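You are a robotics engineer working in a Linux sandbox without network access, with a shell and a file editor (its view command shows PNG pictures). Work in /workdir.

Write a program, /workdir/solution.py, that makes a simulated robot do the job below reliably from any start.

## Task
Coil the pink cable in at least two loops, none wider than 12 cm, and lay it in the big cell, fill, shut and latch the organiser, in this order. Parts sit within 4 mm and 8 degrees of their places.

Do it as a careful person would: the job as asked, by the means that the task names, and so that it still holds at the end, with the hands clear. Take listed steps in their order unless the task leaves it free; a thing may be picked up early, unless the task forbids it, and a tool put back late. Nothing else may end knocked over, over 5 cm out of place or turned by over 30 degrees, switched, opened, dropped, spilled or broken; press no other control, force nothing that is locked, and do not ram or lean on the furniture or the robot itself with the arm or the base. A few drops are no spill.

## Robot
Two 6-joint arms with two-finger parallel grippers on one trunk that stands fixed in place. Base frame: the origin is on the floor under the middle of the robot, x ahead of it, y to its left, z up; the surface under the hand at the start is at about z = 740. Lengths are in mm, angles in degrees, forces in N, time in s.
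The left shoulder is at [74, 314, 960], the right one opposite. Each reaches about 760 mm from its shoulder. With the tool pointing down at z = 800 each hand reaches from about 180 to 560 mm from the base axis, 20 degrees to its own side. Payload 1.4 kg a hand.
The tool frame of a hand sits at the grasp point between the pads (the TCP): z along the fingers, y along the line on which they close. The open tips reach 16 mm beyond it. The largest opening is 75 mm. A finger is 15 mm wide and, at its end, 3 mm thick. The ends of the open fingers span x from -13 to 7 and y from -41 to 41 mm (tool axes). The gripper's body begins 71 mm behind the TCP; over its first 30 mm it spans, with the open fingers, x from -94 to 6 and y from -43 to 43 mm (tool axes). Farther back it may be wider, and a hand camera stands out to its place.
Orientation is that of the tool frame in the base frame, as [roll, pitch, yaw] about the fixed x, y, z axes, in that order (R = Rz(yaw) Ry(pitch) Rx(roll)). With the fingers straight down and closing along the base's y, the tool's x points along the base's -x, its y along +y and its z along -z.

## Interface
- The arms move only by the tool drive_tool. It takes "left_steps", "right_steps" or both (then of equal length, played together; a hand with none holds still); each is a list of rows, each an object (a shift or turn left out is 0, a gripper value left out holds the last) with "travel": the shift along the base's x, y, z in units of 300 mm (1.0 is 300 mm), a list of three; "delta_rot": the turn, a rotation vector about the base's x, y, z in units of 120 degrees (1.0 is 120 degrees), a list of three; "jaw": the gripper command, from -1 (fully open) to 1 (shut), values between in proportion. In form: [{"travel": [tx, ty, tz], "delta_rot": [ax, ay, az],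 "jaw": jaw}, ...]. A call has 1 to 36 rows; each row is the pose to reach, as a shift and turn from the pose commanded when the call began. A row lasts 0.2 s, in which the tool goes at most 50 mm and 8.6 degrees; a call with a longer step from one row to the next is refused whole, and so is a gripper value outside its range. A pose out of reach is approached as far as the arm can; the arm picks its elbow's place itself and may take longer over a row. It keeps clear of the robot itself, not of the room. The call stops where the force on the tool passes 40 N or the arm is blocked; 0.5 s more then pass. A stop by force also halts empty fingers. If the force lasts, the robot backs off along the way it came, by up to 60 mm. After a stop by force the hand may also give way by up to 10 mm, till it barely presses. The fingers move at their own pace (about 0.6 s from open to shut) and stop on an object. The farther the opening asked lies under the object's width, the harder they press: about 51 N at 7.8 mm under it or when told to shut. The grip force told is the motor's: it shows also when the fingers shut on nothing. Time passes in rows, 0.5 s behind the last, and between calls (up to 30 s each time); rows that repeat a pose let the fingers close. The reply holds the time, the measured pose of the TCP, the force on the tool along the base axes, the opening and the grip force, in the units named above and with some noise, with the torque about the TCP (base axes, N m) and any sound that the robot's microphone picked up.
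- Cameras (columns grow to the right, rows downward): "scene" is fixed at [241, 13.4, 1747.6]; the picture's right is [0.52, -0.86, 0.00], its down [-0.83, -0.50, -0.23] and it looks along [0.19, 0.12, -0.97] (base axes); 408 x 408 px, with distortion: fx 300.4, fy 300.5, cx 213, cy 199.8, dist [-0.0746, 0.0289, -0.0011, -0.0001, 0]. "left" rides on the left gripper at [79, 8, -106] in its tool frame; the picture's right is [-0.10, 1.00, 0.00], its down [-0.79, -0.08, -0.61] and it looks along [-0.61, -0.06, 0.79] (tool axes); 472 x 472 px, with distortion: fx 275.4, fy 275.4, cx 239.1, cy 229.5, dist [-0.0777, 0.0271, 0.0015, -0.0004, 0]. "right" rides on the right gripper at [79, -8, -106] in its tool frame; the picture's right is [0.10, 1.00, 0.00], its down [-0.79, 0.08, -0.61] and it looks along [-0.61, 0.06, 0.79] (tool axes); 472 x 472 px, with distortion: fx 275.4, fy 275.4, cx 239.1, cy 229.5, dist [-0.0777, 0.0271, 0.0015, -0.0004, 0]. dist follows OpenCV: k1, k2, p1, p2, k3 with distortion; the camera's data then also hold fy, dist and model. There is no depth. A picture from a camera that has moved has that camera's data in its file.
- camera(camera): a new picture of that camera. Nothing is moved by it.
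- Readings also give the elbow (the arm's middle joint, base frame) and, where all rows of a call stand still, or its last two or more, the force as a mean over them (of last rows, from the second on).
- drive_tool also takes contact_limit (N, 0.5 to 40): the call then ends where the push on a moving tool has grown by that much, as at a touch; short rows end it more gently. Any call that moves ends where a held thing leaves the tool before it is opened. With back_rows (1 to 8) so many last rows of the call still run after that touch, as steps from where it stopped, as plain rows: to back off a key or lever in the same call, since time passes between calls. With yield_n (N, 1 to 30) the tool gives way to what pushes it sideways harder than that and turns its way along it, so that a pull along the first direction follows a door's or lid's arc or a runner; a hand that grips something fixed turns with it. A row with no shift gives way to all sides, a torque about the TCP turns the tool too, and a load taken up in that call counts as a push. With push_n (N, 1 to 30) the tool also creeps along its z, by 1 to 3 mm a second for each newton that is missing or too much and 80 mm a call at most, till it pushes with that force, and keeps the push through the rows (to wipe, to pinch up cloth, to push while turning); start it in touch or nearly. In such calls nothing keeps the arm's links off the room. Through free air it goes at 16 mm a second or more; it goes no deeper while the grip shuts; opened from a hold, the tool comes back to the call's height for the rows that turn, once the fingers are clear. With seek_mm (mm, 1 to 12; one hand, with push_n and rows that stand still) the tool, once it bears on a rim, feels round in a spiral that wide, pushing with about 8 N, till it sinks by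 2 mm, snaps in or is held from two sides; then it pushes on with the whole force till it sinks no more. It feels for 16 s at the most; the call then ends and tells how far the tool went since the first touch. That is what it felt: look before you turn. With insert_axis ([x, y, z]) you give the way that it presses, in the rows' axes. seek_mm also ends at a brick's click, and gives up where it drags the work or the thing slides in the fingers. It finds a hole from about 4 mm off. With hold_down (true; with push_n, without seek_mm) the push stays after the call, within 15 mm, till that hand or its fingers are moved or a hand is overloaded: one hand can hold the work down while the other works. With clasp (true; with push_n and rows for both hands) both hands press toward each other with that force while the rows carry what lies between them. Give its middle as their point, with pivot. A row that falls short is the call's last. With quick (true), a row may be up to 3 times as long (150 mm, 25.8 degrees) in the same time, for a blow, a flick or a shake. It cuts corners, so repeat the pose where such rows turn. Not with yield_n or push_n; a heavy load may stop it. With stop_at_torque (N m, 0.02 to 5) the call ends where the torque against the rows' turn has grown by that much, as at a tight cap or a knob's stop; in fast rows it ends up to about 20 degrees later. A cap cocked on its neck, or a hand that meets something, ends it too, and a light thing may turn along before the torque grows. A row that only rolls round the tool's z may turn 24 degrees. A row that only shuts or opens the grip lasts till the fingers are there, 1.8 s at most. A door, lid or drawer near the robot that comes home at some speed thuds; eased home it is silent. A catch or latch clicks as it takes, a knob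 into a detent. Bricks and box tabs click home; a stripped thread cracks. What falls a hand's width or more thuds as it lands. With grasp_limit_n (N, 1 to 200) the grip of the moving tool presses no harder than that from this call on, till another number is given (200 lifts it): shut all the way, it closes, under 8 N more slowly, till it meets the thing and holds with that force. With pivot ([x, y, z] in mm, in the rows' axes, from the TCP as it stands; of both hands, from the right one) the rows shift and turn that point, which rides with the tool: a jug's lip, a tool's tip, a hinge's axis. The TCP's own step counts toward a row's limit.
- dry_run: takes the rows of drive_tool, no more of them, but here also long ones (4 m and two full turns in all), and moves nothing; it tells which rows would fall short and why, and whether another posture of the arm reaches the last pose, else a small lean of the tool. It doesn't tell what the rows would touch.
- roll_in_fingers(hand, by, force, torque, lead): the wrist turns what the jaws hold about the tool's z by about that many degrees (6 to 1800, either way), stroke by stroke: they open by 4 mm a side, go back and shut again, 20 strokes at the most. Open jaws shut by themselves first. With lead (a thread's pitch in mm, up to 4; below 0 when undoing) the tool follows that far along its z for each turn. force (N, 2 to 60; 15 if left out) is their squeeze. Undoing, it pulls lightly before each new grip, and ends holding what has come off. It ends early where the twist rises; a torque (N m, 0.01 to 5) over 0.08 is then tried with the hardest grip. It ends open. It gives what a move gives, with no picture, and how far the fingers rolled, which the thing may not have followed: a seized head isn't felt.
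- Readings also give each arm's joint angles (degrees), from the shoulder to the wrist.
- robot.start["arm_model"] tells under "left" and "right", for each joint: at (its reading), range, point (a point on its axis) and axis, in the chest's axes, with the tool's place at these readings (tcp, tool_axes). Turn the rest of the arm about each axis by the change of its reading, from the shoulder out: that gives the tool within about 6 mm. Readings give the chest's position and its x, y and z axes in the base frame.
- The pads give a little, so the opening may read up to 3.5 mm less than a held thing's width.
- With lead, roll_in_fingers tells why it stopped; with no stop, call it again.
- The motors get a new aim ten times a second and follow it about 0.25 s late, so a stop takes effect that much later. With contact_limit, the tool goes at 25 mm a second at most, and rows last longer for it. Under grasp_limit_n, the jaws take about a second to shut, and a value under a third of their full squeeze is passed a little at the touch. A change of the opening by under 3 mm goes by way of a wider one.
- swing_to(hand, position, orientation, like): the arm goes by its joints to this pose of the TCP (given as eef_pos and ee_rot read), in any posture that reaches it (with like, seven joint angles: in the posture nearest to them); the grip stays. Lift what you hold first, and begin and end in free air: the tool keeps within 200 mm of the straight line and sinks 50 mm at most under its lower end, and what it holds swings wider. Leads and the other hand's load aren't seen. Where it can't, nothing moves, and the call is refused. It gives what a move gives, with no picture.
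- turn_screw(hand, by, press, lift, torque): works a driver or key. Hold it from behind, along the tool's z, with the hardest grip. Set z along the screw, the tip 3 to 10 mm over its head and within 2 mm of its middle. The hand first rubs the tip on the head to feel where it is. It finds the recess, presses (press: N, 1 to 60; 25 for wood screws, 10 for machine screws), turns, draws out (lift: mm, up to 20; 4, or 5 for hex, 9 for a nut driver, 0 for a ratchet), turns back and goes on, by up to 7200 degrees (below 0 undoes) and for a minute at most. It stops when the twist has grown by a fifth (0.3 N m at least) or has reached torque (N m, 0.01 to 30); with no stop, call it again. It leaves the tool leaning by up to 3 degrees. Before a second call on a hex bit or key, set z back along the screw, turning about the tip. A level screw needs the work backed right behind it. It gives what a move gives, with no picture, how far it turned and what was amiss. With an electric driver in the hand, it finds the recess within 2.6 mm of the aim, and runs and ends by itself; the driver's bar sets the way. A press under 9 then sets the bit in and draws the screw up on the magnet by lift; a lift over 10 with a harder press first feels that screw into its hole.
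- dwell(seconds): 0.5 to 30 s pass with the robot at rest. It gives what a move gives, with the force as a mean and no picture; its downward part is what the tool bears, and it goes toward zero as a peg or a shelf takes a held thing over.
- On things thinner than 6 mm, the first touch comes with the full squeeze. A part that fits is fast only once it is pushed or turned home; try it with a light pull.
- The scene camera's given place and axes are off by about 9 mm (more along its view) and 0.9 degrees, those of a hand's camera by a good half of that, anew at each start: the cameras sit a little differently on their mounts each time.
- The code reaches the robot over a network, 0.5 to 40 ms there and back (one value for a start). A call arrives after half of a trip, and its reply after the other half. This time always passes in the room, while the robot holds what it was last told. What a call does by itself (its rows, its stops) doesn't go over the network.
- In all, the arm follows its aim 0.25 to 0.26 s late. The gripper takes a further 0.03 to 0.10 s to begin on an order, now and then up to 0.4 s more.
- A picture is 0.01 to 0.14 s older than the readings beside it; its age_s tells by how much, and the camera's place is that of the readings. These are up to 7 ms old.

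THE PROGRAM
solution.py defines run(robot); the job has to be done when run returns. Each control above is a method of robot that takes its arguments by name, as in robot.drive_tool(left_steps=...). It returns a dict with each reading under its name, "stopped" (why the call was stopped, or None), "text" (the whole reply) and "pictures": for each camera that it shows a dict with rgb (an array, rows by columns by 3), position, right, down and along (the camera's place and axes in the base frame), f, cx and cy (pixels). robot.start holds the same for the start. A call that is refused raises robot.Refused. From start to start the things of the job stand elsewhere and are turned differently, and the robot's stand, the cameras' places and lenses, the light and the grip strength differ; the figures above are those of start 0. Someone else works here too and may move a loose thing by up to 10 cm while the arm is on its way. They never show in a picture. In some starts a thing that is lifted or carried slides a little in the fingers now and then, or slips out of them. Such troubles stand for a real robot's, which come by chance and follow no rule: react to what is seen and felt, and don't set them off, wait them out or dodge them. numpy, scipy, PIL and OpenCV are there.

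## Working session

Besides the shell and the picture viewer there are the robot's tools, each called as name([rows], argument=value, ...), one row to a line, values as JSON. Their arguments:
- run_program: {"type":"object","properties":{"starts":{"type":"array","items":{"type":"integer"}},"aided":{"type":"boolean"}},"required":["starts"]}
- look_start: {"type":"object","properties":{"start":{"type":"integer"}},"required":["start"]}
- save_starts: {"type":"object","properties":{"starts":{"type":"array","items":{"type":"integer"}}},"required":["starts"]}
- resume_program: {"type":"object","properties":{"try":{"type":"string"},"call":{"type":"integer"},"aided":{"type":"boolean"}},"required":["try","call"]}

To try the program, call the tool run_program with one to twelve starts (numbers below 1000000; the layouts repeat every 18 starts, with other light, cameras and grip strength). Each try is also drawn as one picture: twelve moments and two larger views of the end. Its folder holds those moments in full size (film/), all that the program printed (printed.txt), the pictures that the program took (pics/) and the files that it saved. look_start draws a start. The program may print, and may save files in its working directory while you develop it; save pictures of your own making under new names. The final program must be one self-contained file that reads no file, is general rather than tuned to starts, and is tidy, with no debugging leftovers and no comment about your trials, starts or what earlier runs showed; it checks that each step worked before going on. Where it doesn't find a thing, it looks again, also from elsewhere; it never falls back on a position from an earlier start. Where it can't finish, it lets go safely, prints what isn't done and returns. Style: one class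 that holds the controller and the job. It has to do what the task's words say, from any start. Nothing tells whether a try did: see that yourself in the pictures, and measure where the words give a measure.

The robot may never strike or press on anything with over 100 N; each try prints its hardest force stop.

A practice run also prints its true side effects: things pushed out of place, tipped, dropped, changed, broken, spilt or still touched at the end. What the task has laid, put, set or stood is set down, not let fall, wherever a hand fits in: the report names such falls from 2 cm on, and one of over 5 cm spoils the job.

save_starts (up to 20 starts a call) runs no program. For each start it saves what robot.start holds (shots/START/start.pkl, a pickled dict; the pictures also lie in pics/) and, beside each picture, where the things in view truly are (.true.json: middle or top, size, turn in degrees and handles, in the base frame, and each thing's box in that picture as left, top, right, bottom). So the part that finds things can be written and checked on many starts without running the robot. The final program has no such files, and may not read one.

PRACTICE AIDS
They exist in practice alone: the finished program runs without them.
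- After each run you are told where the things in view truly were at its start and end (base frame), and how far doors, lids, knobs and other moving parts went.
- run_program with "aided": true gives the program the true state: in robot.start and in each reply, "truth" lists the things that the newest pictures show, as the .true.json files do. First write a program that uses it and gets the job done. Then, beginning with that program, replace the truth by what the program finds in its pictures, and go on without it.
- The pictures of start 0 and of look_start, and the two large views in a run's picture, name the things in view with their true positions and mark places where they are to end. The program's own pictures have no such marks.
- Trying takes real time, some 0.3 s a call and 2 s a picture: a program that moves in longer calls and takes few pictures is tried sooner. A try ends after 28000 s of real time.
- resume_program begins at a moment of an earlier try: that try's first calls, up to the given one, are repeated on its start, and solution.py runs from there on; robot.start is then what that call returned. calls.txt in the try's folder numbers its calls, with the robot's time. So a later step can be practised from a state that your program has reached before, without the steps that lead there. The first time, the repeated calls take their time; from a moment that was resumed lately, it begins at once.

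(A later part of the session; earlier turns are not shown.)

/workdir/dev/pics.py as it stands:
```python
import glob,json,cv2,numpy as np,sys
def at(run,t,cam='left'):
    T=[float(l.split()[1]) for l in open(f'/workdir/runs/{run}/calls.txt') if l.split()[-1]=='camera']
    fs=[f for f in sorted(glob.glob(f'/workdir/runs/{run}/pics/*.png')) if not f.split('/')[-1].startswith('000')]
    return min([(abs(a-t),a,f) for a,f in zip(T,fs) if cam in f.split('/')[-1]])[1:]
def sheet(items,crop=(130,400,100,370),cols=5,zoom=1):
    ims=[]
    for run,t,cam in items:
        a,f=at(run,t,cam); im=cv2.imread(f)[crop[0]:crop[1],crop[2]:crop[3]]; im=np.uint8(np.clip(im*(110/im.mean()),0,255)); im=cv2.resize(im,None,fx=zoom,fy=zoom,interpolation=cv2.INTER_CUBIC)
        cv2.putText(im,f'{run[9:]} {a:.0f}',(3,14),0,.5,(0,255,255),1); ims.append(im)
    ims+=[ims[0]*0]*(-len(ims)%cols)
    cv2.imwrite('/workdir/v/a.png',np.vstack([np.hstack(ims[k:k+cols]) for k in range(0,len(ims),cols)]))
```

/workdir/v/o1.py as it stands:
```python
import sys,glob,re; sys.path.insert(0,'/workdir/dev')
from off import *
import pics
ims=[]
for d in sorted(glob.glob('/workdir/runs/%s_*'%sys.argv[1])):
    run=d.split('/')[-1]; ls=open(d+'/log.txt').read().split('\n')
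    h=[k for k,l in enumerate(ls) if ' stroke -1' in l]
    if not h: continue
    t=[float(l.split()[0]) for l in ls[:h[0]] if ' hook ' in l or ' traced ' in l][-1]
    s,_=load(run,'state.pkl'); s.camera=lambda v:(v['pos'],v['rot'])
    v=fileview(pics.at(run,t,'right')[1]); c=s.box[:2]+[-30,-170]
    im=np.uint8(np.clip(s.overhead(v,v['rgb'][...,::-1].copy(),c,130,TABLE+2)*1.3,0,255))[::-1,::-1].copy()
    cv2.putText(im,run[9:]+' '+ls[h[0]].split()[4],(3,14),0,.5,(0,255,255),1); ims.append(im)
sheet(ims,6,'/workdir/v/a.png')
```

```bash
cd /workdir && sed -n 1130,1470p dev/job.py
```

```text
            clear = width > 15 and self.off_box(line[k]) > 12 and pink[k] > 0.38 and np.mean(pink[:k + 3] > 0.25) > 0.85
            stance = clear and self.plug_stance(line[k], course, sense, width)
            if stance:
                break
        else:
            self.note('no tail grip', along, line[k] - self.box[:2], round(width), np.mean(pink[:k + 3] > 0.25))
            return None
        yaw, lean, parallel = stance
        rot = facing(yaw, lean)
        self.approach('right', self.resting('right', line[k], rot, width, TABLE), rot)
        opening = self.pinch('right', line[k], rot, width)
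        self.note('tail', 4 * k + 4, np.round(line[k] - self.box[:2]), round(course), 'yaw', round(yaw), lean, round(width), opening, 'bend', round(sense * wrap(bearing(line[0] - line[6]) - bearing(line[14] - line[24]))))
        if opening > 5.5:
            self.let_go('right')
            return None
        return (line - line[k]) @ turn('z', parallel - yaw)[:2, :2], 4 * k + 4, yaw, lean, course + yaw - parallel

    def put_down(self, way, lean):
        """Carry the cable along a way that ends on the table, and leave it there."""
        self.sweep('right', way, lean)
        self.sink('right', TABLE + 6)
        self.let_go('right', 16)

    @staticmethod
    def plug_of(shape, length=14):
        """The place this far ahead of the first point of a cable's end: the middle of its plug, or its tip."""
        return shape[0] + length * heading(bearing(shape[0] - shape[2]))

    def turn_round(self, sense, length, grip, yaw):
        """Lay the held end down turned toward the cell, for a new grip from the other side, its hook clear of the organiser."""
        shape, along, gripped, lean, course = grip
        plan, tip = LOBES[sense], self.tip('right')[:2]
        ahead = np.vstack([self.plug_of(shape, 32), shape[:along // 4]])
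        self.anchor(plan['anchor'][0], plan['aside'], plan['anchor'][2])
        for reach in np.arange(0.68 * length, length - 24, 4):
            at = self.tip('left')[:2] + reach * heading(plan['drop'])
            turned = min(sense * (self.radial('right', at) + 85 - plan['drop']) % 360, 128 + 0.75 * (length - reach))
            hooks = np.array([at + ahead @ turn('z', course - plan['drop'] - sense * less)[:2, :2] for less in np.linspace(turned - 60, turned, 7)])
            if self.off_box(hooks).min() > 12:
                break
        goal = yaw + 90 * sense + wrap(plan['drop'] + sense * (turned - 90) - (course + yaw - gripped))
        self.note('turn round', round(length), round(reach), round(turned), round(self.off_box(hooks).min()), round(yaw), round(goal))
        self.sweep('right', [(*tip, TABLE + 20, yaw), (*(at + [10 * sense, -8]), TABLE + 40, goal - 15 * sense), (*at, TABLE + 6, goal)], lean)
        self.sink('right', TABLE + 6)
        swing = bearing(self.pose('right')[1][:2, 1]) - 90 - gripped
        self.hooks[sense] = self.tip('right')[:2] + shape @ turn('z', -swing)[:2, :2]
        self.ends[sense] = hooks[3, 1]
        self.let_go('right', 16)

    def tauten(self, pull):
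        """Creep along a heading till the cable holds the right hand back; gives the distance between the hands, or None."""
        for step in range(12):
            before = self.tip('right')[:2] @ heading(pull)
            self.move('right', self.target['right'][0] + np.r_[9 * heading(pull), 0], step=9)
            if step and self.tip('right')[:2] @ heading(pull) - before < 4.5:
                return (self.tip('right') - self.tip('left'))[:2] @ heading(pull)
        return None

    def kink(self, sense, length):
        """Bend the end of one half of the cable, so that it keeps a hook, and leave that turned toward the cell."""
        pull = self.pull(sense)
        for place, bend in LOBES[sense]['kinks']:
            for attempt in range(6):
                grip = self.grip_tail(sense, place)
                if not grip:
                    if attempt % 2:
                        self.straighten(sense, length)
                    continue
                (shape, along, yaw, lean, course), held = grip, self.tip('left')[:2]
                straight = yaw + wrap(pull - course)
                spot = held + (length - along - 25) * heading(pull)
                self.sweep('right', [(*self.tip('right')[:2], TABLE + 12, yaw), (*spot, TABLE + 12, straight + 15 * sense)], lean)
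                reach = self.tauten(pull)
                self.note('taut', reach and round(reach + along), round(length))
                if reach:
                    break
                self.put_down([(*spot, TABLE + 8, straight)], lean)
                self.ends[sense] = spot + self.plug_of(shape) @ turn('z', yaw - straight)[:2, :2]
                self.check_anchor()
            else:
                raise self.Failed('the end of the pink cable could not be gripped')
            spot, length, bent = held + (reach - 10) * heading(pull), reach + along - 5, straight + sense * bend
            self.sweep('right', [(*(spot + 10 * heading(pull)), TABLE + 12, straight + 40 * sense), (*spot, TABLE + 12, bent)], lean)
            self.kinks[sense].append(along + 5)
            if len(self.kinks[sense]) == len(LOBES[sense]['kinks']):
                self.turn_round(sense, length - along, grip, bent)
            else:
                spot += 10 * heading(pull + 90 * sense) - 35 * heading(pull)
                self.put_down([(*spot, TABLE + 8, bent - 10 * sense)], lean)
                self.ends[sense] = spot + self.plug_of(shape) @ turn('z', yaw - bent + 20 * sense)[:2, :2]

    def check_anchor(self):
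        if not self.holds('left'):
            raise self.Failed('the pink cable slipped from the left hand')

    def lay(self, sense, grip, turned):
        """Raise the held end high, turn it round and lower it into the big cell, so that its half forms a loop."""
        (_, _, yaw, lean, _), plan = grip, LOBES[sense]
        way = np.array([(x * sense, y, TABLE + z, yaw + sense * max(0, total - turned)) for x, y, z, total in plan['path']])
        way[:, :2] = self.box[:2] + way[:, :2] @ turn('z', -plan['yaw'])[:2, :2]
        self.sweep('right', [(*self.tip('right')[:2], TABLE + 80, yaw), way[0]], lean, (0, -15))
        if not self.holds('right'):
            self.let_go('right')
            return False
        self.anchor(plan['yaw'], *plan['hold'][0])
        self.sweep('right', way, lean, (0, -15))
        self.anchor(plan['yaw'], *plan['hold'][1])
        self.sink('right', TABLE + 10)
        self.ends[sense] = self.box[:2]
        self.let_go('right')
        self.rise('right', 880)
        self.anchor(plan['yaw'], *plan['hold'][2])
        return True

    def lobe(self, sense, length):
        """Make one half of the cable into a loop in the big cell, while the left hand holds the middle."""
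        plan = LOBES[sense]
        self.anchor(*plan['anchor'])
        self.kink(sense, length)
        self.view_cell()
        for stroke in range(10):
            grip = self.grip_tail(sense, plan['grip'])
            if not grip:
                if stroke % 2:
                    self.straighten(sense, length)
                continue
            _, along, yaw, _, course = grip
            turned = 220 + wrap(sense * (course - plan['yaw'] - 90 - 90 * sense) - 220)
            room = sense * (self.radial('right', self.box) - yaw) + 120
            self.note('stroke', sense, 'turned', round(turned), 'can', round(turned + room))
            if turned + room < plan['path'][-1][3] - 40:
                self.turn_round(sense, length - along - 30, grip, yaw)
            elif self.lay(sense, grip, turned):
                if self.lies_inside(sense):
                    return
                self.note('REDO')
                self.check_anchor()
                self.anchor(*plan['anchor'])
                self.straighten(sense, length)
        raise self.Failed('the pink cable could not be laid in a loop')

    def view_cell(self, hand='right'):
        """Look down on the big cell, as straight as a hand can, and take the organiser's pose anew."""
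        goals = [self.aim(hand, self.box[:2], yaw=self.box[2] - SIDE[hand] * aside, lean=lean, height=height)
                 for aside, lean, height in product((0, 25, -25, -50, 50), (-14, -8), (920, 895))]
        goals = sorted(filter(None, goals), key=lambda goal: np.linalg.norm((goal[0] + goal[1] @ CAMERA - self.box)[:2]) // 25)
        for goal in goals[:5:2]:
            self.move(hand, *goal, jaw=75, hold=1)
            view = self.picture(hand)
            if self.relocate(view):
                return view
        raise self.Failed('the organiser was not found again')

    def inside(self, view, places):
        """How far inside the big cell's walls something may be that shows at these places on the level of their top."""
        eye = self.camera(view)[0]
        return np.maximum(self.in_cell(places), self.in_cell(eye[:2] + (places - eye[:2]) * (eye[2] - TABLE - 4) / (eye[2] - RIM)))

    def overhang(self, view, plug):
        """How far a plug sticks out over the big cell's walls."""
        point, pointing, width = plug
        return -self.inside(view, point + np.arange(-9, 1.3 * width + 1)[:, None] * heading(pointing)).min()

    def outline(self, view):
        """Points on the outline of all the pink in and round the big cell, on the level of the top of its walls."""
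        mask = ndi.binary_opening(np.nan_to_num(self.pink_map(view, self.box[:2], 140, RIM + 3 + self.lift)) > 0.33)
        return np.argwhere(mask & ~ndi.binary_erosion(mask)) + self.box[:2] - 140

    def lies_inside(self, sense):
        """Put the plug of a half that has been laid into the big cell; False if it lies too far out for that."""
        for attempt in range(3):
            view = self.view_cell()
            self.save(view, ('cellB' if sense > 0 else 'cellA') + '_' * attempt)
            plug = self.own_plug(view, self.box[:2], 140, sense, RIM + 3 + self.lift)
            self.note('laid', plug and round(self.overhang(view, plug), 1), np.sum(self.inside(view, self.outline(view)) < -5))
            if plug is None and (sense > 0 or self.inside(view, self.outline(view)).min() < -12):
                plug = self.find_plug(sense, 4)
                plug = plug if plug and self.in_cell(plug[0]) < -10 else None
            if plug is None or self.in_cell(plug[0]) > -10 and self.overhang(view, plug) < 6:
                return True
            if self.in_cell(plug[0]) < -110 or attempt == 2:
                return self.in_cell(plug[0]) > -15
            self.tuck(*plug, sense)

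    def spill(self, view):
        """Place, heading and thickness of a piece of the pink cable that lies on or over the big cell's walls, or None."""
        for plug in self.plugs(view, self.box[:2], 140, RIM + 3 + self.lift):
            if self.overhang(view, plug) > 6:
                return plug
            if self.overhang(view, plug) > -0.5:
                return min(plug[0] + np.arange(-9, 20)[:, None] * heading(plug[1]), key=self.in_cell), plug[1], 0
        cells = self.outline(view)
        depth = self.inside(view, cells)
        self.note('spill', view['hand'], np.sort(depth)[[0, 8, 30]], np.round(self.local(self.camera(view)[0])))
        if np.sum(depth < 0) < 9:
            return None
        far = cells[depth.argmin()]
        if depth.min() < -15:
            view = self.look(view['hand'], far, yaw=0.6 * self.radial(view['hand'], far), lean=10, height=950)
            for plug in self.plugs(view, far, 140, self.draped(far)) if view else ():
                if self.in_cell(plug[0]) < -8:
                    return plug
        near = cells[np.linalg.norm(cells - far, axis=1) < 18]
        axis = np.linalg.svd(near - near.mean(0), full_matrices=False)[2][0]
        return near.mean(0), bearing(axis * np.sign(axis @ (near.mean(0) - self.box[:2]))), 0

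    def tuck(self, point, pointing, thick, sense=0):
        """Put a piece that sticks out back into the big cell, a plug with a turn along its loop; False if it is not gripped."""
        sense = sense or (1 if thick < 13.5 else -1)
        if thick:
            grip = self.grip_plug((point, pointing, thick), sense)
        else:
            point = self.locate_strand(point, pointing, ['right'], 3)
            grip = point is not None and self.plug_stance(point, pointing, sense, 27)
            grip = grip and self.pinch_strand('right', point, facing(*grip[:2]), 8) and grip
        self.note('tuck', point, round(pointing), round(thick), grip, self.opening('right'))
        if not grip:
            return False
        (yaw, lean, pointing), tip = grip, self.tip('right')
        side, radius = bearing(tip[:2] - self.box[:2]), np.linalg.norm(tip[:2] - self.box[:2])
        advance = np.clip(1.35 * (radius - 50), 15, 120) * bool(thick)
        swing = sense * np.clip(100 + wrap(sense * (side - pointing) + advance), 0, 200) * bool(thick)
        between, spot = (self.box[:2] + r * heading(side + sense * share * advance) for r, share in ((15 + radius / 2, 0.5), (30, 1)))
        self.note('swing', round(radius), round(advance), round(swing))
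        self.sweep('right', [(*tip[:2], max(tip[2], RIM) + 12, yaw), (*between, RIM + 22, yaw + 0.6 * swing),
                             (*spot, RIM + 14, yaw + 1.1 * swing), (*spot, TABLE + 12, yaw + swing)], lean, step=20)
        self.sink('right', TABLE + 11)
        self.ends[sense] = spot
        self.let_go('right', 16)
        return True

    def wipe(self, point):
        """Push a piece that lies on a wall into the big cell with the shut fingers, and press it down there."""
        back, left = self.local(point)
        side = 90 * np.sign(left) if abs(left) - 65 > abs(back) - 61 else 180 * (back < 0)
        out, along = heading(self.box[2] + side), heading(self.box[2] + side + 90)
        wall, aside = 67 if side % 180 else 63, np.clip((point - self.box[:2]) @ along, -46, 46)
        start, low = max((point - self.box[:2]) @ out - wall, 0) + 16, RIM + {0: 3, 90: 0}.get(side, -4)
        stops = ((start, 1, RIM + 30, 0), (start, 1, low, 0), (4, 1, low, 0), (3, 1, RIM + 2, 0), (-12, 0.85, RIM + 2, 10),
                 (-14, 0.8, RIM - 12, 28), (-34, 0.8, RIM + 16, 32))
        for slant, hand, pitch, flip in product((1, 0.5, 0, -0.5), HANDS[::-1], (0, -12, 12, -24, 24), (-90, 90)):
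            poses = []
            for beyond, share, height, lean in stops:
                rot = turn(np.r_[along, 0], -slant * lean if slant > 0 else -30 * slant) @ facing(self.box[2] + side + flip * np.sign(aside or 1), pitch)
                poses.append((self.resting(hand, self.box[:2] + (wall + beyond) * out + share * aside * along, rot, 4, height), rot))
            if all(self.reachable(hand, *pose) for pose in poses):
                break
        else:
            self.note('no wipe', side)
            return False
        self.park(OTHER[hand])
        self.approach(hand, *poses[0], jaw=0)
        misses = []
        for pos, rot in poses:
            self.move(hand, self.target[hand][0] + pos - self.pose(hand)[0], rot, step=8, angle=5)
            self.move(hand, self.target[hand][0] + np.clip(pos - self.pose(hand)[0], -8, 8), step=8)
            misses.append(np.round([(self.pose(hand)[0] - pos)[:2] @ out, self.pose(hand)[0][2] - pos[2]]))
        self.note('wipe', hand, slant, side, round(aside), round(start), pitch, flip, *misses)
        self.rise(hand, 860)
        return True

    def wind(self):
        """Hold the middle of the pink cable over the big cell and lay each half round in it."""
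        middle = self.take_middle()
        lengths = {-1: middle, 1: CABLE - 30 - middle}
        if not self.anchor(*LOBES[1]['anchor']):
            raise self.Failed('the left hand cannot hold the cable over the big cell')
        if min(np.linalg.norm(self.ends[1] - place) for place in (self.ends[-1], self.parking())) < 110:
            self.straighten(1, lengths[1])
        self.move_plug(-1, self.parking(), -85)
        self.keep(lengths=lengths)
        for sense in (1, -1):
            self.lobe(sense, lengths[sense])
        self.park('right')
        self.anchor(24, 32, 12, 12)
        self.let_go('left')
        self.park('left')

    def coil(self):
        """Coil the pink cable in the big cell."""
        self.wind()
        for attempt in range(7):
            for hand in HANDS[::-1]:
                self.park(OTHER[hand])
                view = self.view_cell(hand)
                self.save(view, 'cell' if hand == 'right' else 'cellL')
                self.save(view, 'cell%d' % attempt)
                spill = self.spill(view)
                if spill:
                    self.park('left')
                    pinch = spill[2] and attempt % 3 < 2 or self.in_cell(spill[0]) < -22
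                    if not (pinch and self.tuck(*spill)) and not self.wipe(spill[0]) and not pinch:
                        self.tuck(*spill)
                    break
            else:
                return
        raise self.Failed('the pink cable does not lie coiled in the big cell')

    def release(self):
        """Set down what the hands hold, and take them away."""
        for hand in HANDS[::-1]:
            if self.opening(hand) < 20:
                tip = self.tip(hand)
                self.rise(hand, self.target[hand][0][2] - max(0, tip[2] - self.relief(tip) - 18))
                self.let_go(hand)
            self.park(hand)

    # ---------------------------------------------------------------- the white cable

    def bundle_match(self, view, pose, camera, part):
        """How well the white cable's pattern at a pose (x, y, heading of its back, lift) correlates with a view."""
        pixels = self.project(view, self.placed(BUNDLE[part], pose), camera)
        seen = ndi.map_coordinates(view['bright'], pixels.T[::-1], order=1)
        return np.corrcoef(np.exp(seen), BUNDLE_SHADE[part])[0, 1] if seen.min() > 0 else 0.0

    def fit_bundle(self, view, pose, steps=(3, 3, 8, 0), part=slice(None)):
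        """Score and pose of the best match of the white cable near a pose."""
        camera, pose = self.camera(view), np.array(pose, float)
        best = self.bundle_match(view, pose, camera, part)
        for scale in (1, 1, 1, 0.5, 0.5, 0.5, 0.25, 0.25, 0.12, 0.12, 0.06):
            for step, sign in product(np.diag(steps)[np.nonzero(steps)], (scale, -scale)):
                score = self.bundle_match(view, pose + sign * step, camera, part)
                if score > best:
                    best, pose = score, pose + sign * step
        return best, pose

    def spot_bundle(self, view, centre, half):
        """Score and pose of the loose white cable in a view, searched this far round a place."""
        centre = np.asarray(centre, float)[:2]
        top = self.overhead(view, np.exp(view['bright']), centre, half + 30, 755.0, cell=2.0)
        places = centre + 2.0 * np.stack(np.mgrid[:len(top) - 30, :len(top) - 30], -1) - 2 * (half // 2)
        back, left = self.local(places)
        weight = np.where(self.off_box(places) > 0, 1, 0.8) * (ndi.minimum_filter(top, 25)[15:-15, 15:-15] > 0)
        weight[np.hypot(back + SMALL_CELL[1], left - SMALL_CELL[0]) < 25] = 0       # the cable that is packed already
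        pattern = np.full((65, 65), 0.3, np.float32)
        pattern[tuple(np.int32(BUNDLE[:, 1::-1] + 32).clip(0, 64).T)] = BUNDLE_SHADE
        best = (0.0, np.r_[centre, 0, 0])
        for yaw in range(0, 360, 12):
            turned = ndi.rotate(ndi.gaussian_filter(pattern, 1.0), yaw, reshape=False, order=1, cval=0.3)[2:-2:2, 2:-2:2]
            score = cv2.matchTemplate(top, turned, cv2.TM_CCOEFF_NORMED) * weight
            if score.max() > best[0]:
```

```bash
cd /workdir && sed -n 1470,1825p dev/job.py
```

```text
            if score.max() > best[0]:
                best = score.max(), np.r_[places.reshape(-1, 2)[score.argmax()], yaw, 0]
        score, pose = self.fit_bundle(view, best[1])
        return score - 0.1 * (self.off_box(pose) == 0 and self.local(pose)[0] > HINGE), pose

    def find_bundle(self, last):
        """Pose of the loose white cable from a close view, looking first where it was last; or None."""
        places = [self.box[:2] + place for place in ([50, 270], [160, 230], [0, 350], [150, 360], [0, 150], [100, 0])]
        for place in last + places:
            view = self.look('left', place[:2], yaw=0.6 * self.radial('left', place), lean=5, height=930)
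            score, pose = self.spot_bundle(view, place, 230) if view else (0, None)
            for aside in (0, 40) if score > 0.4 else ():
                radial = self.radial('left', pose)
                view = self.look('left', pose[:2] + 20 * heading(radial), yaw=radial + aside, height=845)
                score, found = self.spot_bundle(view, pose, 110) if view else (0, None)
                self.note('bundle', round(score, 2), found)
                if score > 0.5:
                    return found
        return None

    def bundle_grip(self, pose, flip, lean, roll=0.0):
        """Pose of the left hand on the wide plug of the white cable."""
        rot, point = facing(pose[2] - 90 + flip, lean, roll), self.placed(WHITE_PLUG, pose)
        return self.resting('left', point, rot, 14, point[2]), rot

    def can_grip(self, pose, *stance):
        pos, rot = self.bundle_grip(pose, *stance)
        return all(self.reachable('left', pos + [0, 0, up], rot) for up in (-5, 60))

    def bundle_place(self):
        return np.r_[self.placed(SMALL_CELL)[:2], self.box[2], 2.0]

    def spare_place(self, yaw):
        """A pose on the table, left of the organiser, in which the white cable can be gripped anew."""
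        return np.array([330.0, self.placed([215, 0, 0])[1], yaw, 0])

    def bundle_plan(self, pose):
        """A stance to pick the white cable up in, and where it goes: into its cell, or first to a handier place."""
        stances = [(flip, lean) for lean in (8, 0, 18, -10, 28) for flip in (0, 180)]
        for stance in stances:
            if self.can_grip(pose, *stance) and self.can_grip(self.bundle_place(), *stance):
                return (*stance, 0), self.bundle_place()
        for roll, stance, aside in product((0, 10, -10, 20, -20, 30, -30), stances, (0, 30, -30, 60, -60, 85, -85)):
            handy = self.spare_place(self.radial('left', self.spare_place(0)) + 90 + aside)
            if self.can_grip(pose, *stance, roll) and self.can_grip(handy, *stance) and self.can_grip(handy, 0, 8):
                return (*stance, roll), handy
        raise self.Failed('the white cable is out of reach')

    def take_bundle(self, pose, stance):
        """Pinch the white cable by its wide plug, after a look from right above; gives the hand's height over it."""
        pos, rot = self.bundle_grip(pose, *stance)
        self.approach('left', pos, rot, jaw=75)
        self.move('left', pos + [0, 0, 40], rot, step=20, hold=1)
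        view = self.picture('left')
        if self.off_box(pose) == 0:
            (back, left), swing = self.local(pose), pose[2] - self.box[2]
            score = self.relocate(view, 24, 6)
            seen = np.r_[self.placed([left, back, 0])[:2], self.box[2] + swing, 0]
        else:
            score, seen = self.fit_bundle(view, pose)
        self.note('close', score, seen - pose)
        if score < 0.5:
            return None
        seen[3] = pose[3]
        pos, rot = self.bundle_grip(seen, *stance)
        width = self.pinch('left', self.placed(WHITE_PLUG, seen), rot, 24, WHITE_PLUG[2] + seen[3], firmly=False, gently=seen[3] > 0)
        self.note('white', np.round(stance), width, self.pose('left')[0] - pos)
        return self.pose('left')[0][2] - pos[2] if 11 < width < 17 else None

    def held_miss(self, stance, over):
        """Shift and turn that bring the held white cable over its cell, from the holes in its plug and the cell's rim."""
        view = self.picture('left')
        self.relocate(view, 24, 6)
        pos, rot = self.pose('left')
        pose = np.r_[0, 0, bearing(rot[:2, 1]) + stance[0], -over]
        pose += np.insert(pos - self.bundle_grip(np.r_[pose[:3], 0], *stance[:2])[0], 2, 0)
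        holes = self.placed(HOLES, pose)
        top = ndi.gaussian_filter(self.overhead(view, view['bright'], holes, (9, 11), holes[2], pose[2], 0.5), 1.0)
        dark = np.min([np.roll(top, (a, b), (0, 1)) + np.roll(top, (-a, -b), (0, 1))
                       for a, b in ((0, 4), (4, 0), (3, 3), (3, -3))], 0) / 2 - top
        pair = np.minimum(dark[4:-16], dark[16:-4])[:, 4:-4]
        back, left = (np.array(np.unravel_index(pair.argmax(), pair.shape)) - (np.array(pair.shape) - 1) / 2) / 2
        self.note('holes', round(pair.max(), 2), left, back)
        if pair.max() > 0.18:
            pose[:2] = self.placed([left, back, 0], pose)[:2]
        return self.placed(SMALL_CELL + RELEASE)[:2] - pose[:2], wrap(self.box[2] - pose[2])

    def shift_bundle(self, miss, swing, height):
        """Shift and turn the held white cable, and bring the hand to a height; gives how far the hand ends from that."""
        now, (sent, rot) = self.pose('left')[0], self.target['left']
        self.move('left', sent + [*miss, height - now[2]], turn('z', swing) @ rot, step=6, hold=1)
        return self.pose('left')[0] - [*(now[:2] + miss), height]

    def centre_bundle(self, stance, over, heights):
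        """Bring the held white cable to the middle of its cell by sight, and down onto its floor."""
        floor = self.bundle_grip(self.bundle_place(), *stance[:2])[0][2] + over
        for height in heights:
            miss, swing = self.held_miss(stance, over)
            self.shift_bundle(np.clip(miss, -4, 4), np.clip(swing, -4, 4), floor + height)
            self.note('centre', miss, round(swing, 1))
        return self.opening('left') > 11

    def set_bundle(self, goal, stance, over):
        """Carry the white cable to a place and lower it there, into the organiser by sight; False if it is lost."""
        self.rise('left', self.pose('left')[0][2] + 45)
        pos, rot = self.bundle_grip(goal, *stance[:2])
        floor = pos[2] + over
        self.move('left', pos + [0, 0, 48], rot, step=25, angle=6)
        if self.opening('left') < 11:
            return False
        self.move('left', pos + [0, 0, 40], step=15, hold=1)
        if self.off_box(goal) > 0:
            self.shift_bundle([0, 0], 0, floor - 3)
            return self.opening('left') > 11
        for aside in (0, 3, -3):
            miss, swing = self.held_miss(stance, over)
            rest = self.shift_bundle(miss + aside * heading(self.box[2]), swing, floor + 33)
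            for height in (26, 8):
                rest = self.shift_bundle(-rest[:2], 0, floor + height)
            self.note('down', aside, miss, round(swing, 1), rest)
            if self.opening('left') < 11:
                return False
            if rest[2] < 12:
                return self.centre_bundle(stance, over, (2, -2))
            self.move('left', self.target['left'][0] + [0, 0, 38], step=15, hold=1)
        return self.set_bundle(self.spare_place(self.box[2]), stance, over)

    def packed_bundle(self):
        """Pose of the white cable in its cell, with whether it sits right; None if it is not there."""
        view = self.view_box('left', SMALL_CELL, 855)
        lift = [0, 0, 0, 2 + self.lift]
        score, pose = self.fit_bundle(view, self.spot_bundle(view, self.bundle_place(), 30)[1] + lift, (1, 1, 3, 0))
        clear, rear = self.fit_bundle(view, np.r_[self.placed(SMALL_CELL * [1, -1, 1])[:2], self.box[2], 0] + lift, (1, 1, 3, 0))
        pose[3] = 2.0
        miss = self.bundle_place() - pose
        self.note('packed', round(score, 2), round(clear, 2), np.array(self.local(pose)), round(wrap(miss[2]), 1), round(miss[3], 1), np.array(self.local(rear)))
        if score < 0.45:
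            return None, False
        return pose, score > 0.85 * clear and np.linalg.norm(miss[:2]) < 3.3 and abs(wrap(miss[2]) - 1.5) < 5

    def fill(self):
        """Set the loose white cable in the empty small cell, the same way round as the other one."""
        self.park('right')
        self.make_room()
        pose, last = None, []
        for attempt in range(10):
            pose = self.find_bundle(last) if pose is None else pose
            if pose is None:
                continue
            stance, goal = self.bundle_plan(pose)
            over = self.take_bundle(pose, stance)
            seated = np.linalg.norm((pose - goal)[:2]) < 6 and abs(wrap(pose[2] - goal[2])) < 14 and attempt % 3
            carried = over is not None and (self.centre_bundle(stance, over, (3, 2, -2)) if seated else self.set_bundle(goal, stance, over))
            self.grip('left', min(self.opening('left') + 9, 23), hold=1)
            self.move('left', self.target['left'][0] + [0, 0, 70], step=20)
            last, boxed, pose = [goal if carried else self.tip('left')], self.off_box(goal if carried else pose) == 0, None
            if boxed:
                pose, right = self.packed_bundle()
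                self.spy('packed')
                if right:
                    return
        raise self.Failed('the white cable does not sit in its cell')

    # ---------------------------------------------------------------- the lid and the latches

    def view_box(self, hand, point=(33, 0, 0), height=890):
        """Look at a point of the organiser and take the organiser's pose anew; gives the view."""
        for aside, more in ((0, 0), (30, 0), (-30, 40), (0, 80)):
            place = self.placed(point)[:2]
            view = self.look(hand, place, yaw=self.radial(hand, place) + SIDE[hand] * aside, height=height + more)
            if view and self.relocate(view):
                return view
        raise self.Failed('the organiser was not found again')

    def wall_grip(self, radius, lean, angle=LID_OPEN, box=None):
        """Pose of the left hand as it pinches the lid's left wall, with the lid at this angle."""
        box = self.box if box is None else box
        rot = facing(box[2], lean + LID_OPEN - angle)
        return self.placed([134.5, *lid_point(radius, 1, angle)], box) - rot @ PAD, rot

    def wall_stance(self, angles, boxes):
        """Radius and lean with which the left hand can hold the lid at these angles and places, or None."""
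        for lean, radius in product((5, 15, 25, -8), (90, 70, 105)):
            if all(self.reachable('left', *self.wall_grip(radius, lean, angle, box), 6) for angle, box in product(angles, boxes)):
                return radius, lean
        return None

    def take_lid(self, radius, lean):
        """Pinch the left wall of the open lid; False if the fingers do not find it."""
        pos, rot = self.wall_grip(radius, lean)
        self.approach('left', pos, rot, jaw=24)
        if 0.4 < self.pinch('left', pos + rot @ PAD, rot, 24, lid_point(radius, 6)[1], firmly=False, gently=True) < 4:
            return True
        self.note('no wall', self.opening('left'))
        self.let_go('left')
        return False

    def prop(self, hand, angles, depths, outside):
        """Poses in which the shut fingers, coming from their side, touch the lid's edge on its outside or inside."""
        sideways = np.r_[heading(self.box[2] + 90), 0]
        for roll, lean in sorted(product((50, 40, 60), (0, 12, -12, 24, -24, 36, -36)), key=lambda pair: abs(pair[0] - 50) + abs(pair[1])):
            rot, poses = facing(self.box[2], lean, -SIDE[hand] * roll), []
            for angle, depth in zip(angles, depths):
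                normal = np.r_[heading(self.box[2]) * np.sin(np.radians(angle)), np.cos(np.radians(angle))] * (1 if outside else -1)
                edge = self.placed([33.3 + SIDE[hand] * 100, *lid_point(100, 8 * outside, angle)])
                section = np.array([[x, y, 0] for x in (7, -9 - depth) for y in (-5, 5)]) @ rot.T
                section -= np.outer(section @ sideways, rot[:, 2]) / (rot[:, 2] @ sideways)
                poses.append((edge + (depth - TIP) * rot[:, 2] - (section @ normal).min() * normal, rot))
            if all(self.reachable(hand, *pose) for pose in poses):
                return poses
        return None

    def lid_plan(self):
        """How the left hand raises the lid, the right one pushes it over and the left one lowers it."""
        return (self.wall_stance((LID_OPEN, 160, 132), [self.box]), self.prop('right', (148, 134, 118, 103, 88, 76, 66), [30] * 7, True),
                self.prop('left', (62, 48, 35, 24, 15), (30, 30, 26, 18, 10), False))

    def latch_pose(self, hand, back, height):
        """Pose with the near fingertip at a point before a latch, and the far one over the lid."""
        rot = turn(np.r_[heading(self.box[2] + 90), 0], -14.5) @ facing(self.box[2] - 90 * SIDE[hand])
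        return self.placed([LATCHES[hand], back, height]) - TIP * rot[:, 2] + SIDE[hand] * 36 * rot[:, 1], rot

    def handy(self, box):
        """Whether the hands could fill, shut and latch the organiser if it stood there."""
        now, self.box = self.box, box
        good = (all(self.reachable(hand, *self.latch_pose(hand, -80, height)) for hand, height in product(HANDS, (750, 790)))
                and self.can_grip(self.bundle_place() - [8, 0, 0, 0], 0, 8) and None not in self.lid_plan())
        self.box = now
        return good

    def make_room(self):
        """Slide the organiser by its lid, if the hands cannot work on it where it stands, and no farther than they need."""
        for attempt in range(3):
            self.park('left')
            middle = self.placed([33, 0, 0])[:2]
            for shift, swing in sorted(product(range(-40, 81, 8), range(-30, 31, 5)), key=lambda pair: np.hypot(pair[0], 1.8 * pair[1])):
                goal = np.r_[middle + [shift, 0] - 33 * heading(self.box[2] + swing + 90), self.box[2] + swing]
                if abs(goal[2]) <= abs(self.box[2]) + 5 and self.handy(goal):
                    break
            else:
                raise self.Failed('the organiser stands out of reach')
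            self.note('room', shift, swing)
            if shift == swing == 0:
                return
            goal += (goal - self.box) * 0.1
            stance = self.wall_stance([LID_OPEN], [self.box, goal])
            if stance and self.take_lid(*stance):
                self.drive('left', *[self.wall_grip(*stance, 185, box) for box in np.linspace(self.box, goal, 3)], step=10, angle=3)
                self.move('left', *self.wall_grip(*stance, box=goal), hold=1)
                self.let_go('left')
                self.box = goal
            self.view_box('left')
        self.park('left')

    def lid_angle(self, view):
        """The angle at which the lid's lines fit a view best."""
        def support(angle):
            found = self.edges(view, self.box, lid_lines(angle)[[1, 4, 5, 6, 7]], 2.5)
            return np.sum(np.abs(self.edge_terms(view, self.box, found)[0]) < 1.2)
        angles = [0, 3, 6, 10, 15, 22, *range(72, 110, 3), 182, 185, LID_OPEN]
        self.note('lid', [(angle, support(angle)) for angle in sorted(angles, key=support)[-3:]])
        return max(angles, key=support)

    def swing_lid(self, upright):
        """Raise the lid with the left hand, push it over with the right one, and ease it down with the left."""
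        self.park('left')
        stance, push, catch = self.lid_plan()
        if stance is None or push is None:
            raise self.Failed('the lid is out of reach')
        if not upright:
            if not self.take_lid(*stance):
                return
            self.drive('left', *[self.wall_grip(*stance, angle) for angle in np.linspace(180, 132, 6)], step=15, angle=5)
            self.view_box('right', (-25, -15, 0), 900)
            push = self.lid_plan()[1] or push
            self.move('right', self.target['right'][0] + [0, -100, 20])
        right = np.r_[heading(self.box[2] - 90), 0]
        self.move('right', push[0][0] + 80 * right + [0, 0, 60], push[0][1], jaw=0)
        self.drive('right', (push[0][0] + 50 * right, push[0][1]), *push[:2], step=15)
        if not upright:
            self.grip('left', 24, hold=1)
            pos, rot = self.target['left']
            self.move('left', pos - 25 * rot[:, 2], step=10)
            self.move('left', pos - 50 * rot[:, 2] - 70 * right + [0, 0, 30], jaw=0)
        catch = self.lid_plan()[2] or catch
        if catch:
            self.move('left', catch[0][0] - 60 * right, catch[0][1], jaw=0)
            self.move('left', *catch[0], step=20)
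        self.drive('right', *push[2:], step=12)
        self.move('right', push[-1][0] + 70 * right + [0, 0, 50])
        if catch:
            self.drive('left', *catch[1:], step=12)
            self.move('left', catch[-1][0] - 35 * right + [0, 0, 2], step=8)
        self.park('right')

    def shut(self):
        """Shut the lid."""
        for attempt in range(4):
            self.rise('left', 900)
            view = self.view_box('left', height=930)
            angle = self.lid_angle(view)
            if angle < 30:
                return
            if angle > 150:
                self.make_room()
            self.swing_lid(angle < 150)
        raise self.Failed('the lid is not shut')

    def latch(self, hand):
        """Fold a latch down with the near finger, press the lid with the far one, and squeeze till it clicks."""
        self.park(OTHER[hand])
        for press in (9, 13, 16):
            self.view_box(hand)
            self.move(hand, *self.latch_pose(hand, -73, 830), jaw=72)
            self.move(hand, *self.latch_pose(hand, -73, 787), step=15)
            lag = np.clip(self.pose(hand)[0] - self.target[hand][0], -8, 8)
            self.move(hand, self.latch_pose(hand, -72, 760)[0] - lag, step=5, hold=1)
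            clicks = self.clicks
            self.spy('down')
            self.move(hand, self.latch_pose(hand, -72, 758 - press)[0] - lag, step=5)
            self.note('pressed', self.pose(hand)[0] - self.latch_pose(hand, -72, 758)[0])
            for width, force in ((67, 7), (63, 7), (59, 200), (52, 200)):
                self.grip(hand, width, hold=3, grasp_limit_n=force)
                if self.clicks > clicks:
                    break
            self.spy((width, force))
            home = self.clicks > clicks
            self.move(hand, self.target[hand][0] + [0, 0, press + 4], step=5, grasp_limit_n=200)
            self.move(hand, self.target[hand][0] + [0, 0, 60], step=20, jaw=75)
            if home:
                return
        raise self.Failed(f'the {hand} latch did not click')

    # ---------------------------------------------------------------- the job

    def run(self):
        """Take the steps in their order; where one cannot be finished, let go and tell what is left."""
        steps = [('find the organiser', self.survey), ('bring the organiser within reach', self.make_room),
                 ('coil the pink cable in the big cell', self.coil), ('put the white cable in its cell', self.fill),
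                 ('shut the lid', self.shut), ('close the left latch', lambda: self.latch('left')),
                 ('close the right latch', lambda: self.latch('right'))]
        for k, (_, step) in enumerate(steps):
            try:
                step()
            except (self.Failed, self.robot.Refused) as trouble:
                print(f'Stopped: {trouble}. Not done: ' + '; '.join(name for name, _ in steps[k:]) + '.')
                self.note('FAILED', trouble)
                break
        else:
            self.note('DONE')
        self.release()
```

```bash
cd /workdir && cat dev/hook.py | head -120; cat dev/t_f.py; cat dev/mk.sh; grep -h -i "click" runs/074_start*/log.txt | cut -c1-220 | head -40; sed -n 128,150p dev/job.py
```

```text
import pickle, traceback, os
VARIANT = int(os.getcwd().split('start')[-1]) if 'start' in os.getcwd() else 0
class Debug(Job):
    def note(self, *words):
        print(round(self.reply['t'], 1), *words, file=open('log.txt', 'a'))

    def keep(self, name='state', **more):
        pickle.dump(dict(error=self.error, box=self.box, level=self.level, ends=self.ends, kinks=self.kinks, start={k: v for k, v in self.robot.start.items() if k != 'pictures'}, **more), open(name + '.pkl', 'wb'))
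        self.note(name.upper(), more)

    def save(self, view, name):
        self.show(view, self.box[:2], 110, height=RIM + 3 + self.lift)
        cv2.imwrite(name + '.png', np.uint8(np.clip(1.3 * self.overhead(view, view['rgb'][..., ::-1].copy(), self.box[:2], 85, 748 + self.lift, self.box[2], 0.5), 0, 255))[::-1, ::-1])

    def plot(self, top, cells):
        im = cv2.cvtColor(np.uint8(np.clip(np.nan_to_num(top, nan=.3), 0, 1) * 255), cv2.COLOR_GRAY2BGR)
        for k, c in enumerate(cells[::4]): cv2.circle(im, (int(c[1]), int(c[0])), 9 if k == 26 else 2, (0, 0, 255), -1)
        for a, b in LINES[[0, 1, 2, 3, 4, 10, 11, 12, 13]]: cv2.line(im, *(tuple(np.int32(self.placed(p)[:2] - MAP_CENTRE + MAP_HALF)[::-1].tolist()) for p in (a, b)), (0, 160, 0), 2)
        c = int(np.clip(self.box[1] - 120 - MAP_CENTRE[1] + MAP_HALF[1], 310, 610)); im = np.vstack([im, np.zeros((59, im.shape[1], 3), np.uint8)])[:, c - 310:c + 310]
        self.tile(im[::-1, ::-1].copy())

    def snap(self, tag='', half=260):
        shot = self.robot.camera(camera='scene')['pictures']['scene']
        view = dict(focal=np.array([shot['f'], shot['fy']]), middle=np.array([shot['cx'], shot['cy']]), dist=np.array(shot['dist'], float))
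        cam = np.array(shot['position'], float), np.array([shot['right'], shot['down'], shot['along']], float).T
        g = np.linspace(half, -half, 240); P = np.dstack([*np.meshgrid(self.box[0] + g, self.box[1] - 90 + g, indexing='ij'), np.full((240, 240), 750)])
        px = self.project(view, P, cam).astype(np.float32); im = cv2.remap(np.asarray(shot['rgb'], np.float32), px[..., 0], px[..., 1], cv2.INTER_CUBIC)
        im = np.uint8(np.clip(im[..., ::-1] * 110 / im.mean(), 0, 255)).copy(); cv2.putText(im, tag, (3, 14), 0, .5, (0, 255, 255), 1); self.tile(im)

    def spy(self, tag):
        truth = self.robot.camera(camera='scene').get('truth') or []
        box = [t for t in truth if t['name'] == 'guest cable organiser']; rel = []
        for t in truth if box else ():
            if 'white' in t['name']:
                d = np.array(t['centre']) - box[0]['centre']; rel.append(np.array([d[:2] @ heading(box[0]['yaw'] + 90), d[:2] @ heading(box[0]['yaw'] + 180) + 33.4, t['centre'][2] - 752, wrap(t['yaw'] - box[0]['yaw'])]))
        self.note('spy', tag, *[t.get('now') if 'now' in t else np.r_[t['centre'], t['yaw']] for t in sorted(truth, key=lambda t: t['name']) if 'organiser' in t['name'] and abs(t.get('now', 0) - 88) > .3], *sorted(rel, key=lambda r: r[0]))

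    def raw(self, hand, box=(90, 390)):
        v = self.picture(hand); a, b = box; im = cv2.resize(np.uint8(np.clip(v['rgb'][a - 40:b - 40, a:b, ::-1] * 1.4, 0, 255)), (240, 240), interpolation=cv2.INTER_AREA)
        self.tile(im)

    def tile(self, im):
        self.tiles = getattr(self, 'tiles', []) + [cv2.resize(im, (160, 160), interpolation=cv2.INTER_AREA)]
        tiles = self.tiles + [np.zeros_like(self.tiles[0])] * (-len(self.tiles) % 12)
        cv2.imwrite('tiles.png', np.vstack([np.hstack(tiles[k:k + 12]) for k in range(0, len(tiles), 12)]))

    def show(self, view, centre, half, strand=(), cell=None, yaw=0, width=0, height=TABLE + 3):
        im = np.uint8(np.clip(self.overhead(view, view['rgb'][..., ::-1].copy(), centre, half, height) * 1.3, 0, 255))
        for p in strand[9::10]: cv2.circle(im, (int(p[1]), int(p[0])), 3, (255, 255, 0), -1)
        for sg in (-1, 1) if cell is not None else ():
            a, b = (cell + sg * (width + 3) / 2 * heading(yaw + 90) + k * heading(yaw) for k in (-6, 6))
            cv2.line(im, (int(a[1]), int(a[0])), (int(b[1]), int(b[0])), (0, 255, 0), 2)
        self.tile(im[::-1, ::-1].copy())


def run(robot):
    np.set_printoptions(precision=1, suppress=True, linewidth=200, legacy='1.25')
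    if 'RESUME' in globals():
        now = robot.start; robot.start = pickle.load(open(f'/workdir/runs/{RESUME}/cal.pkl', 'rb'))['start']; s = Debug(robot)
        s.__dict__.update(pickle.load(open(f'/workdir/runs/{RESUME}/{globals().get("STATE", "state")}.pkl', 'rb'))); s.reply = {**s.reply, **now}
        [s.resume(h) for h in HANDS]
    else: s = Debug(robot)
    try: test(s, robot)
    except Exception: s.note(traceback.format_exc()[-900:]); print('EXC')
Debug.heard = lambda s: [s.note('SOUND', l[-90:]) for l in s.reply['text'].split('\n') if any(w in l for w in ('click', 'thud', 'crack'))]
_picture = Debug.picture
def _capped(s, hand):
    if s.reply['t'] > getattr(s, 'limit', 900): raise TimeoutError('time cap')
    return _picture(s, hand)
Debug.picture = _capped

def test(s, robot):
    survey, coil = s.survey, s.coil
    s.survey = lambda: (survey(), s.keep('cal'))
    s.coil = lambda: (coil(), s.keep('coiled'))
    s.limit = 880
    s.run()
cd /workdir; cat dev/job.py dev/$1.py dev/hook.py > solution.py; python -m py_compile solution.py
594.2 SOUND heard: click
597.0 SOUND heard: click
611.5 SOUND heard: click
614.7 SOUND heard: click
601.5 SOUND heard: click
604.5 SOUND heard: click
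620.9 SOUND heard: click
622.4 SOUND heard: click
495.3 SOUND heard: click
498.6 SOUND heard: click
513.2 SOUND heard: click
515.9 SOUND heard: click
570.7 SOUND heard: click
573.6 SOUND heard: click
588.5 SOUND heard: click
591.9 SOUND heard: click
589.9 SOUND heard: click
592.5 SOUND heard: click
608.0 SOUND heard: click
610.1 SOUND heard: click, click
526.7 SOUND heard: click
529.5 SOUND heard: click
545.5 SOUND heard: click
547.4 SOUND heard: click
582.8 SOUND heard: click
585.8 SOUND heard: click
600.5 SOUND heard: click
604.0 SOUND heard: click
571.1 SOUND heard: click
573.8 SOUND heard: click
589.4 SOUND heard: click
590.9 SOUND heard: click
583.1 SOUND heard: click
584.9 SOUND heard: click
599.6 SOUND heard: click
602.7 SOUND heard: click
587.4 SOUND heard: click
590.5 SOUND heard: click
609.0 SOUND heard: click
611.3 SOUND heard: click

class Job:
    """The controller of the two arms and the job that they do."""

    class Failed(Exception):
        """A step could not be finished."""

    def __init__(self, robot):
        self.robot = robot
        self.reply = robot.start
        chest = np.array(robot.start['chest position'], float)
        self.arm = {}
        for hand in HANDS:
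            model = robot.start['arm_model'][hand]
            axes = np.array(model['axis'], float)[JOINTS]
            self.arm[hand] = dict(
                at=np.array(model['at'], float)[JOINTS], range=np.array(model['range'], float)[JOINTS],
                points=np.array(model['point'], float)[JOINTS] + chest,
                axes=axes / np.linalg.norm(axes, axis=1)[:, None], tcp=np.array(model['tcp'], float) + chest,
                tool=Rotation.from_matrix(np.array(model['tool_axes'], float).T).as_matrix())
        self.error = {hand: np.zeros(12) for hand in HANDS}     # joint offsets; camera shift and turn on its mount
        self.command, self.target, self.aims = {}, {}, {}       # where each hand was sent: as read, truly, as joints
        for hand in HANDS:
```

```bash
cd /workdir && sed -n 150,160p dev/job.py; tail -22 runs/074_start99/log.txt | cut -c1-200; echo; grep -h -B2 -A3 "click, click" runs/074_start*/log.txt | cut -c1-200;  grep -h -E "turn round|stroke|^[0-9.]+ tail 1[0-9][0-9]|traced|hook " runs/074_start{93,107,101,102}/log.txt | cut -c1-140
```

```text
        for hand in HANDS:
            self.resume(hand)
        self.level = {hand: 0.0 for hand in HANDS}              # how much higher than reckoned the tips touch
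        self.clicks = 0                                         # how many moves were heard to make a click
        self.lift = 0.0                                         # how much higher than it is the organiser last looked
        self.kinks = {1: [], -1: []}                            # where each half of the pink cable has been bent
        self.hooks = {}                                         # how a half's end was laid down, as points from its plug on
        self.ends = {}                                          # where the plug of each half is thought to be
        self.box = None                                         # x, y of the big cell and the heading of its back

    # ---------------------------------------------------------------- kinematics
531.3 relocate 34 271 [ 0.5 -1.6 -0.2] -0.9
531.3 lid [(182, 50), (22, 53), (188.4, 117)]
533.8 room 0 0
549.9 short: 8 ['row 12 (row 12: the arm would meet the other arm; short by 7.0 mm and 1.0 degrees)']
550.6 short: 7 ['row 1 (row 1: the arm would meet the other arm; short by 1.0 mm and 7.0 degrees)']
552.1 relocate 32 270 [-8.   4.  -0.1] 0.3
574.4 SOUND heard: thud
579.8 relocate 34 251 [ 0.6 -1.4 -3.5] 0.6
579.8 lid [(22, 47), (3, 67), (0, 95)]
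581.0 relocate 34 272 [ 0.7 -1.1  0.1] -0.3
587.4 SOUND heard: click
587.4 spy down [ 321.  102.  753. -128.] 16.0 -0.0 88.8 [-32.5  99.4   0.    1. ] [ 31.9 101.4   0.    1. ]
588.5 pressed [ 5.3 -3.3 -5.8]
590.5 SOUND heard: click
590.5 spy (67, 7) [ 327.   99.  753. -129.] -0.0 -0.0 88.8 [-32.2  98.6   0.    2. ] [ 31.3 101.2   0.    1. ]
601.7 relocate 28 208 [1.8 0.3 0.1] -0.4
606.3 spy down [ 325.  101.  753. -128.] 0.0 -0.0 36.3 [-31.3  97.8   0.    1. ] [ 31.7 100.    0.    1. ]
607.5 pressed [-1.   0.6 -1.2]
609.0 SOUND heard: click
609.0 spy (67, 7) [ 324.  101.  753. -128.] 0.0 -0.0 11.1 [-31.1  99.2   0.    1. ] [ 32.5 100.7   0.    0. ]
611.3 SOUND heard: click
611.3 DONE

608.0 SOUND heard: click
608.0 pressed [ 0.8  1.  -2. ]
610.1 SOUND heard: click, click
610.1 spy (67, 7) [ 338.  -10.  753. -105.] 0.0 -0.0 -0.0 [-31.5 100.5   0.    3. ] [ 32.8 100.2   0.    0. ]
612.3 DONE
257.4 tail 100 [ -24. -334.] -36 yaw -36 0 30 1.4 bend 68
280.7 tail 164 [ -25. -271.] -69 yaw -69 0 30 1.0 bend 49
290.4 turn round 300 204 185 20 36 108
302.6 traced 123 [-37.4 158.9] 0.8888888888888888
302.6 hook 0.5 [15. -6.] -36
312.3 tail 136 [  62. -188.] 88 yaw -92 0 30 1.4 bend 49
312.3 stroke 1 turned 256 can 524
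406.5 tail 144 [  76. -186.] -82 yaw 98 0 30 1.4 bend 98
416.8 turn round 211 184 149 8 -17 -54
425.5 traced -30 [-23.5  -3.3] 0.926829268292683
433.7 tail 112 [  -8. -141.] 86 yaw 86 0 30 1.4 bend 124
433.7 stroke -1 turned 306 can 457
167.2 tail 100 [ -32. -313.] -42 yaw -42 0 30 1.4 bend 59
190.6 tail 164 [ -26. -253.] -66 yaw -66 0 30 1.1 bend 49
201.5 turn round 283 192 187 28 36 110
213.8 traced 123 [-42.6 134.6] 1.0
213.8 hook 0.56 [10. -2.] -24
223.2 tail 136 [  57. -169.] 98 yaw -82 0 30 1.1 bend 49
223.2 stroke 1 turned 266 can 521
317.3 tail 144 [  99. -183.] -74 yaw 106 0 30 1.1 bend 81
327.4 turn round 217 175 157 15 -11 -62
336.8 hook 0.48 [-23. -11.] -63
344.9 tail 108 [ -12. -140.] 88 yaw 88 0 30 1.4 bend 81
344.9 stroke -1 turned 304 can 459
193.9 tail 100 [-114. -295.] -51 yaw -51 0 30 1.4 bend 26
217.2 tail 164 [-105. -239.] -76 yaw -76 0 30 1.2 bend 19
229.1 turn round 282 220 170 14 20 93
241.3 traced 147 [-66.  130.6] 0.9333333333333333
241.3 hook 0.52 [-3. -3.] -9
250.3 tail 136 [  58. -200.] 92 yaw -88 0 30 0.9 bend 19
250.3 stroke 1 turned 260 can 507
348.8 tail 144 [ 100. -203.] -89 yaw 91 0 30 1.4 bend 71
358.2 turn round 248 180 172 15 -11 -77
369.5 traced 161 [ 66.9 106.3] 1.0
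369.5 hook 0.54 [ -4. -10.] -9
378.0 tail 120 [  10. -153.] 99 yaw 99 0 30 1.2 bend 71
378.0 stroke -1 turned 293 can 473
394.3 tail 100 [ -19. -331.] -43 yaw -43 0 30 1.2 bend 70
418.3 tail 164 [ -21. -268.] -69 yaw -69 0 30 1.2 bend 62
428.5 turn round 299 203 197 39 36 120
439.8 hook 0.57 [-3. -1.] -15
448.3 tail 136 [  40. -182.] 116 yaw -64 0 30 0.9 bend 62
448.3 stroke 1 turned 284 can 527
541.7 tail 144 [  85. -194.] -79 yaw 101 0 30 1.0 bend 70
552.8 turn round 233 174 146 15 -11 -51
563.0 traced 146 [ -3.5 -22.4] 1.0
563.0 hook 0.54 [ -8. -20.] -27
572.6 tail 124 [   1. -160.] 133 yaw 133 0 30 1.3 bend 70
572.6 stroke -1 turned 259 can 453
```

```bash
cd /workdir && for s in 93 107 101 102 99; do grep -h -E " tail [0-9]|taut" runs/074_start$s/log.txt | tail -7 | cut -c1-100; echo; done; python v/o1.py 074 >/dev/null 2>&1; echo ok
```

```text
357.2 tail 32 [ 161. -170.] -61 yaw 119 0 30 1.7 bend -69
363.0 taut 382 408
382.7 tail 88 [  98. -234.] -125 yaw 55 0 30 1.4 bend 90
386.6 taut 363 377
406.5 tail 144 [  76. -186.] -82 yaw 98 0 30 1.4 bend 98
411.5 taut 360 358
433.7 tail 112 [  -8. -141.] 86 yaw 86 0 30 1.4 bend 124

269.6 tail 32 [ 145. -133.] -69 yaw 111 0 30 1.4 bend -71
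274.3 taut 384 396
293.4 tail 88 [ 118. -230.] -116 yaw 64 0 30 1.7 bend 98
297.7 taut 373 379
317.3 tail 144 [  99. -183.] -74 yaw 106 0 30 1.1 bend 81
322.2 taut 366 368
344.9 tail 108 [ -12. -140.] 88 yaw 88 0 30 1.4 bend 81

300.8 tail 32 [ 102. -142.] -91 yaw 89 0 30 1.2 bend -100
306.0 taut 411 412
325.3 tail 88 [ 131. -246.] -119 yaw 61 24 30 1.4 bend 81
329.6 taut 398 406
348.8 tail 144 [ 100. -203.] -89 yaw 91 0 30 1.4 bend 71
353.0 taut 397 393
378.0 tail 120 [  10. -153.] 99 yaw 99 0 30 1.2 bend 71

492.2 tail 32 [ 153. -206.] -68 yaw 112 0 30 0.9 bend -39
498.4 taut 395 400
517.9 tail 88 [ 117. -236.] -99 yaw 81 0 30 1.4 bend 96
521.9 taut 378 390
541.7 tail 144 [  85. -194.] -79 yaw 101 0 30 1.0 bend 70
547.3 taut 382 373
572.6 tail 124 [   1. -160.] 133 yaw 133 0 30 1.3 bend 70

369.7 tail 32 [ 149. -184.] -62 yaw 118 0 30 1.3 bend -63
374.0 taut 400 408
393.3 tail 88 [  79. -262.] -121 yaw 59 0 30 1.7 bend 92
397.7 taut 385 395
416.7 tail 144 [  62. -211.] -89 yaw 91 0 30 1.5 bend 80
421.4 taut 382 380
445.8 tail 136 [   8. -178.] 155 yaw 155 0 30 1.7 bend 80

ok
```

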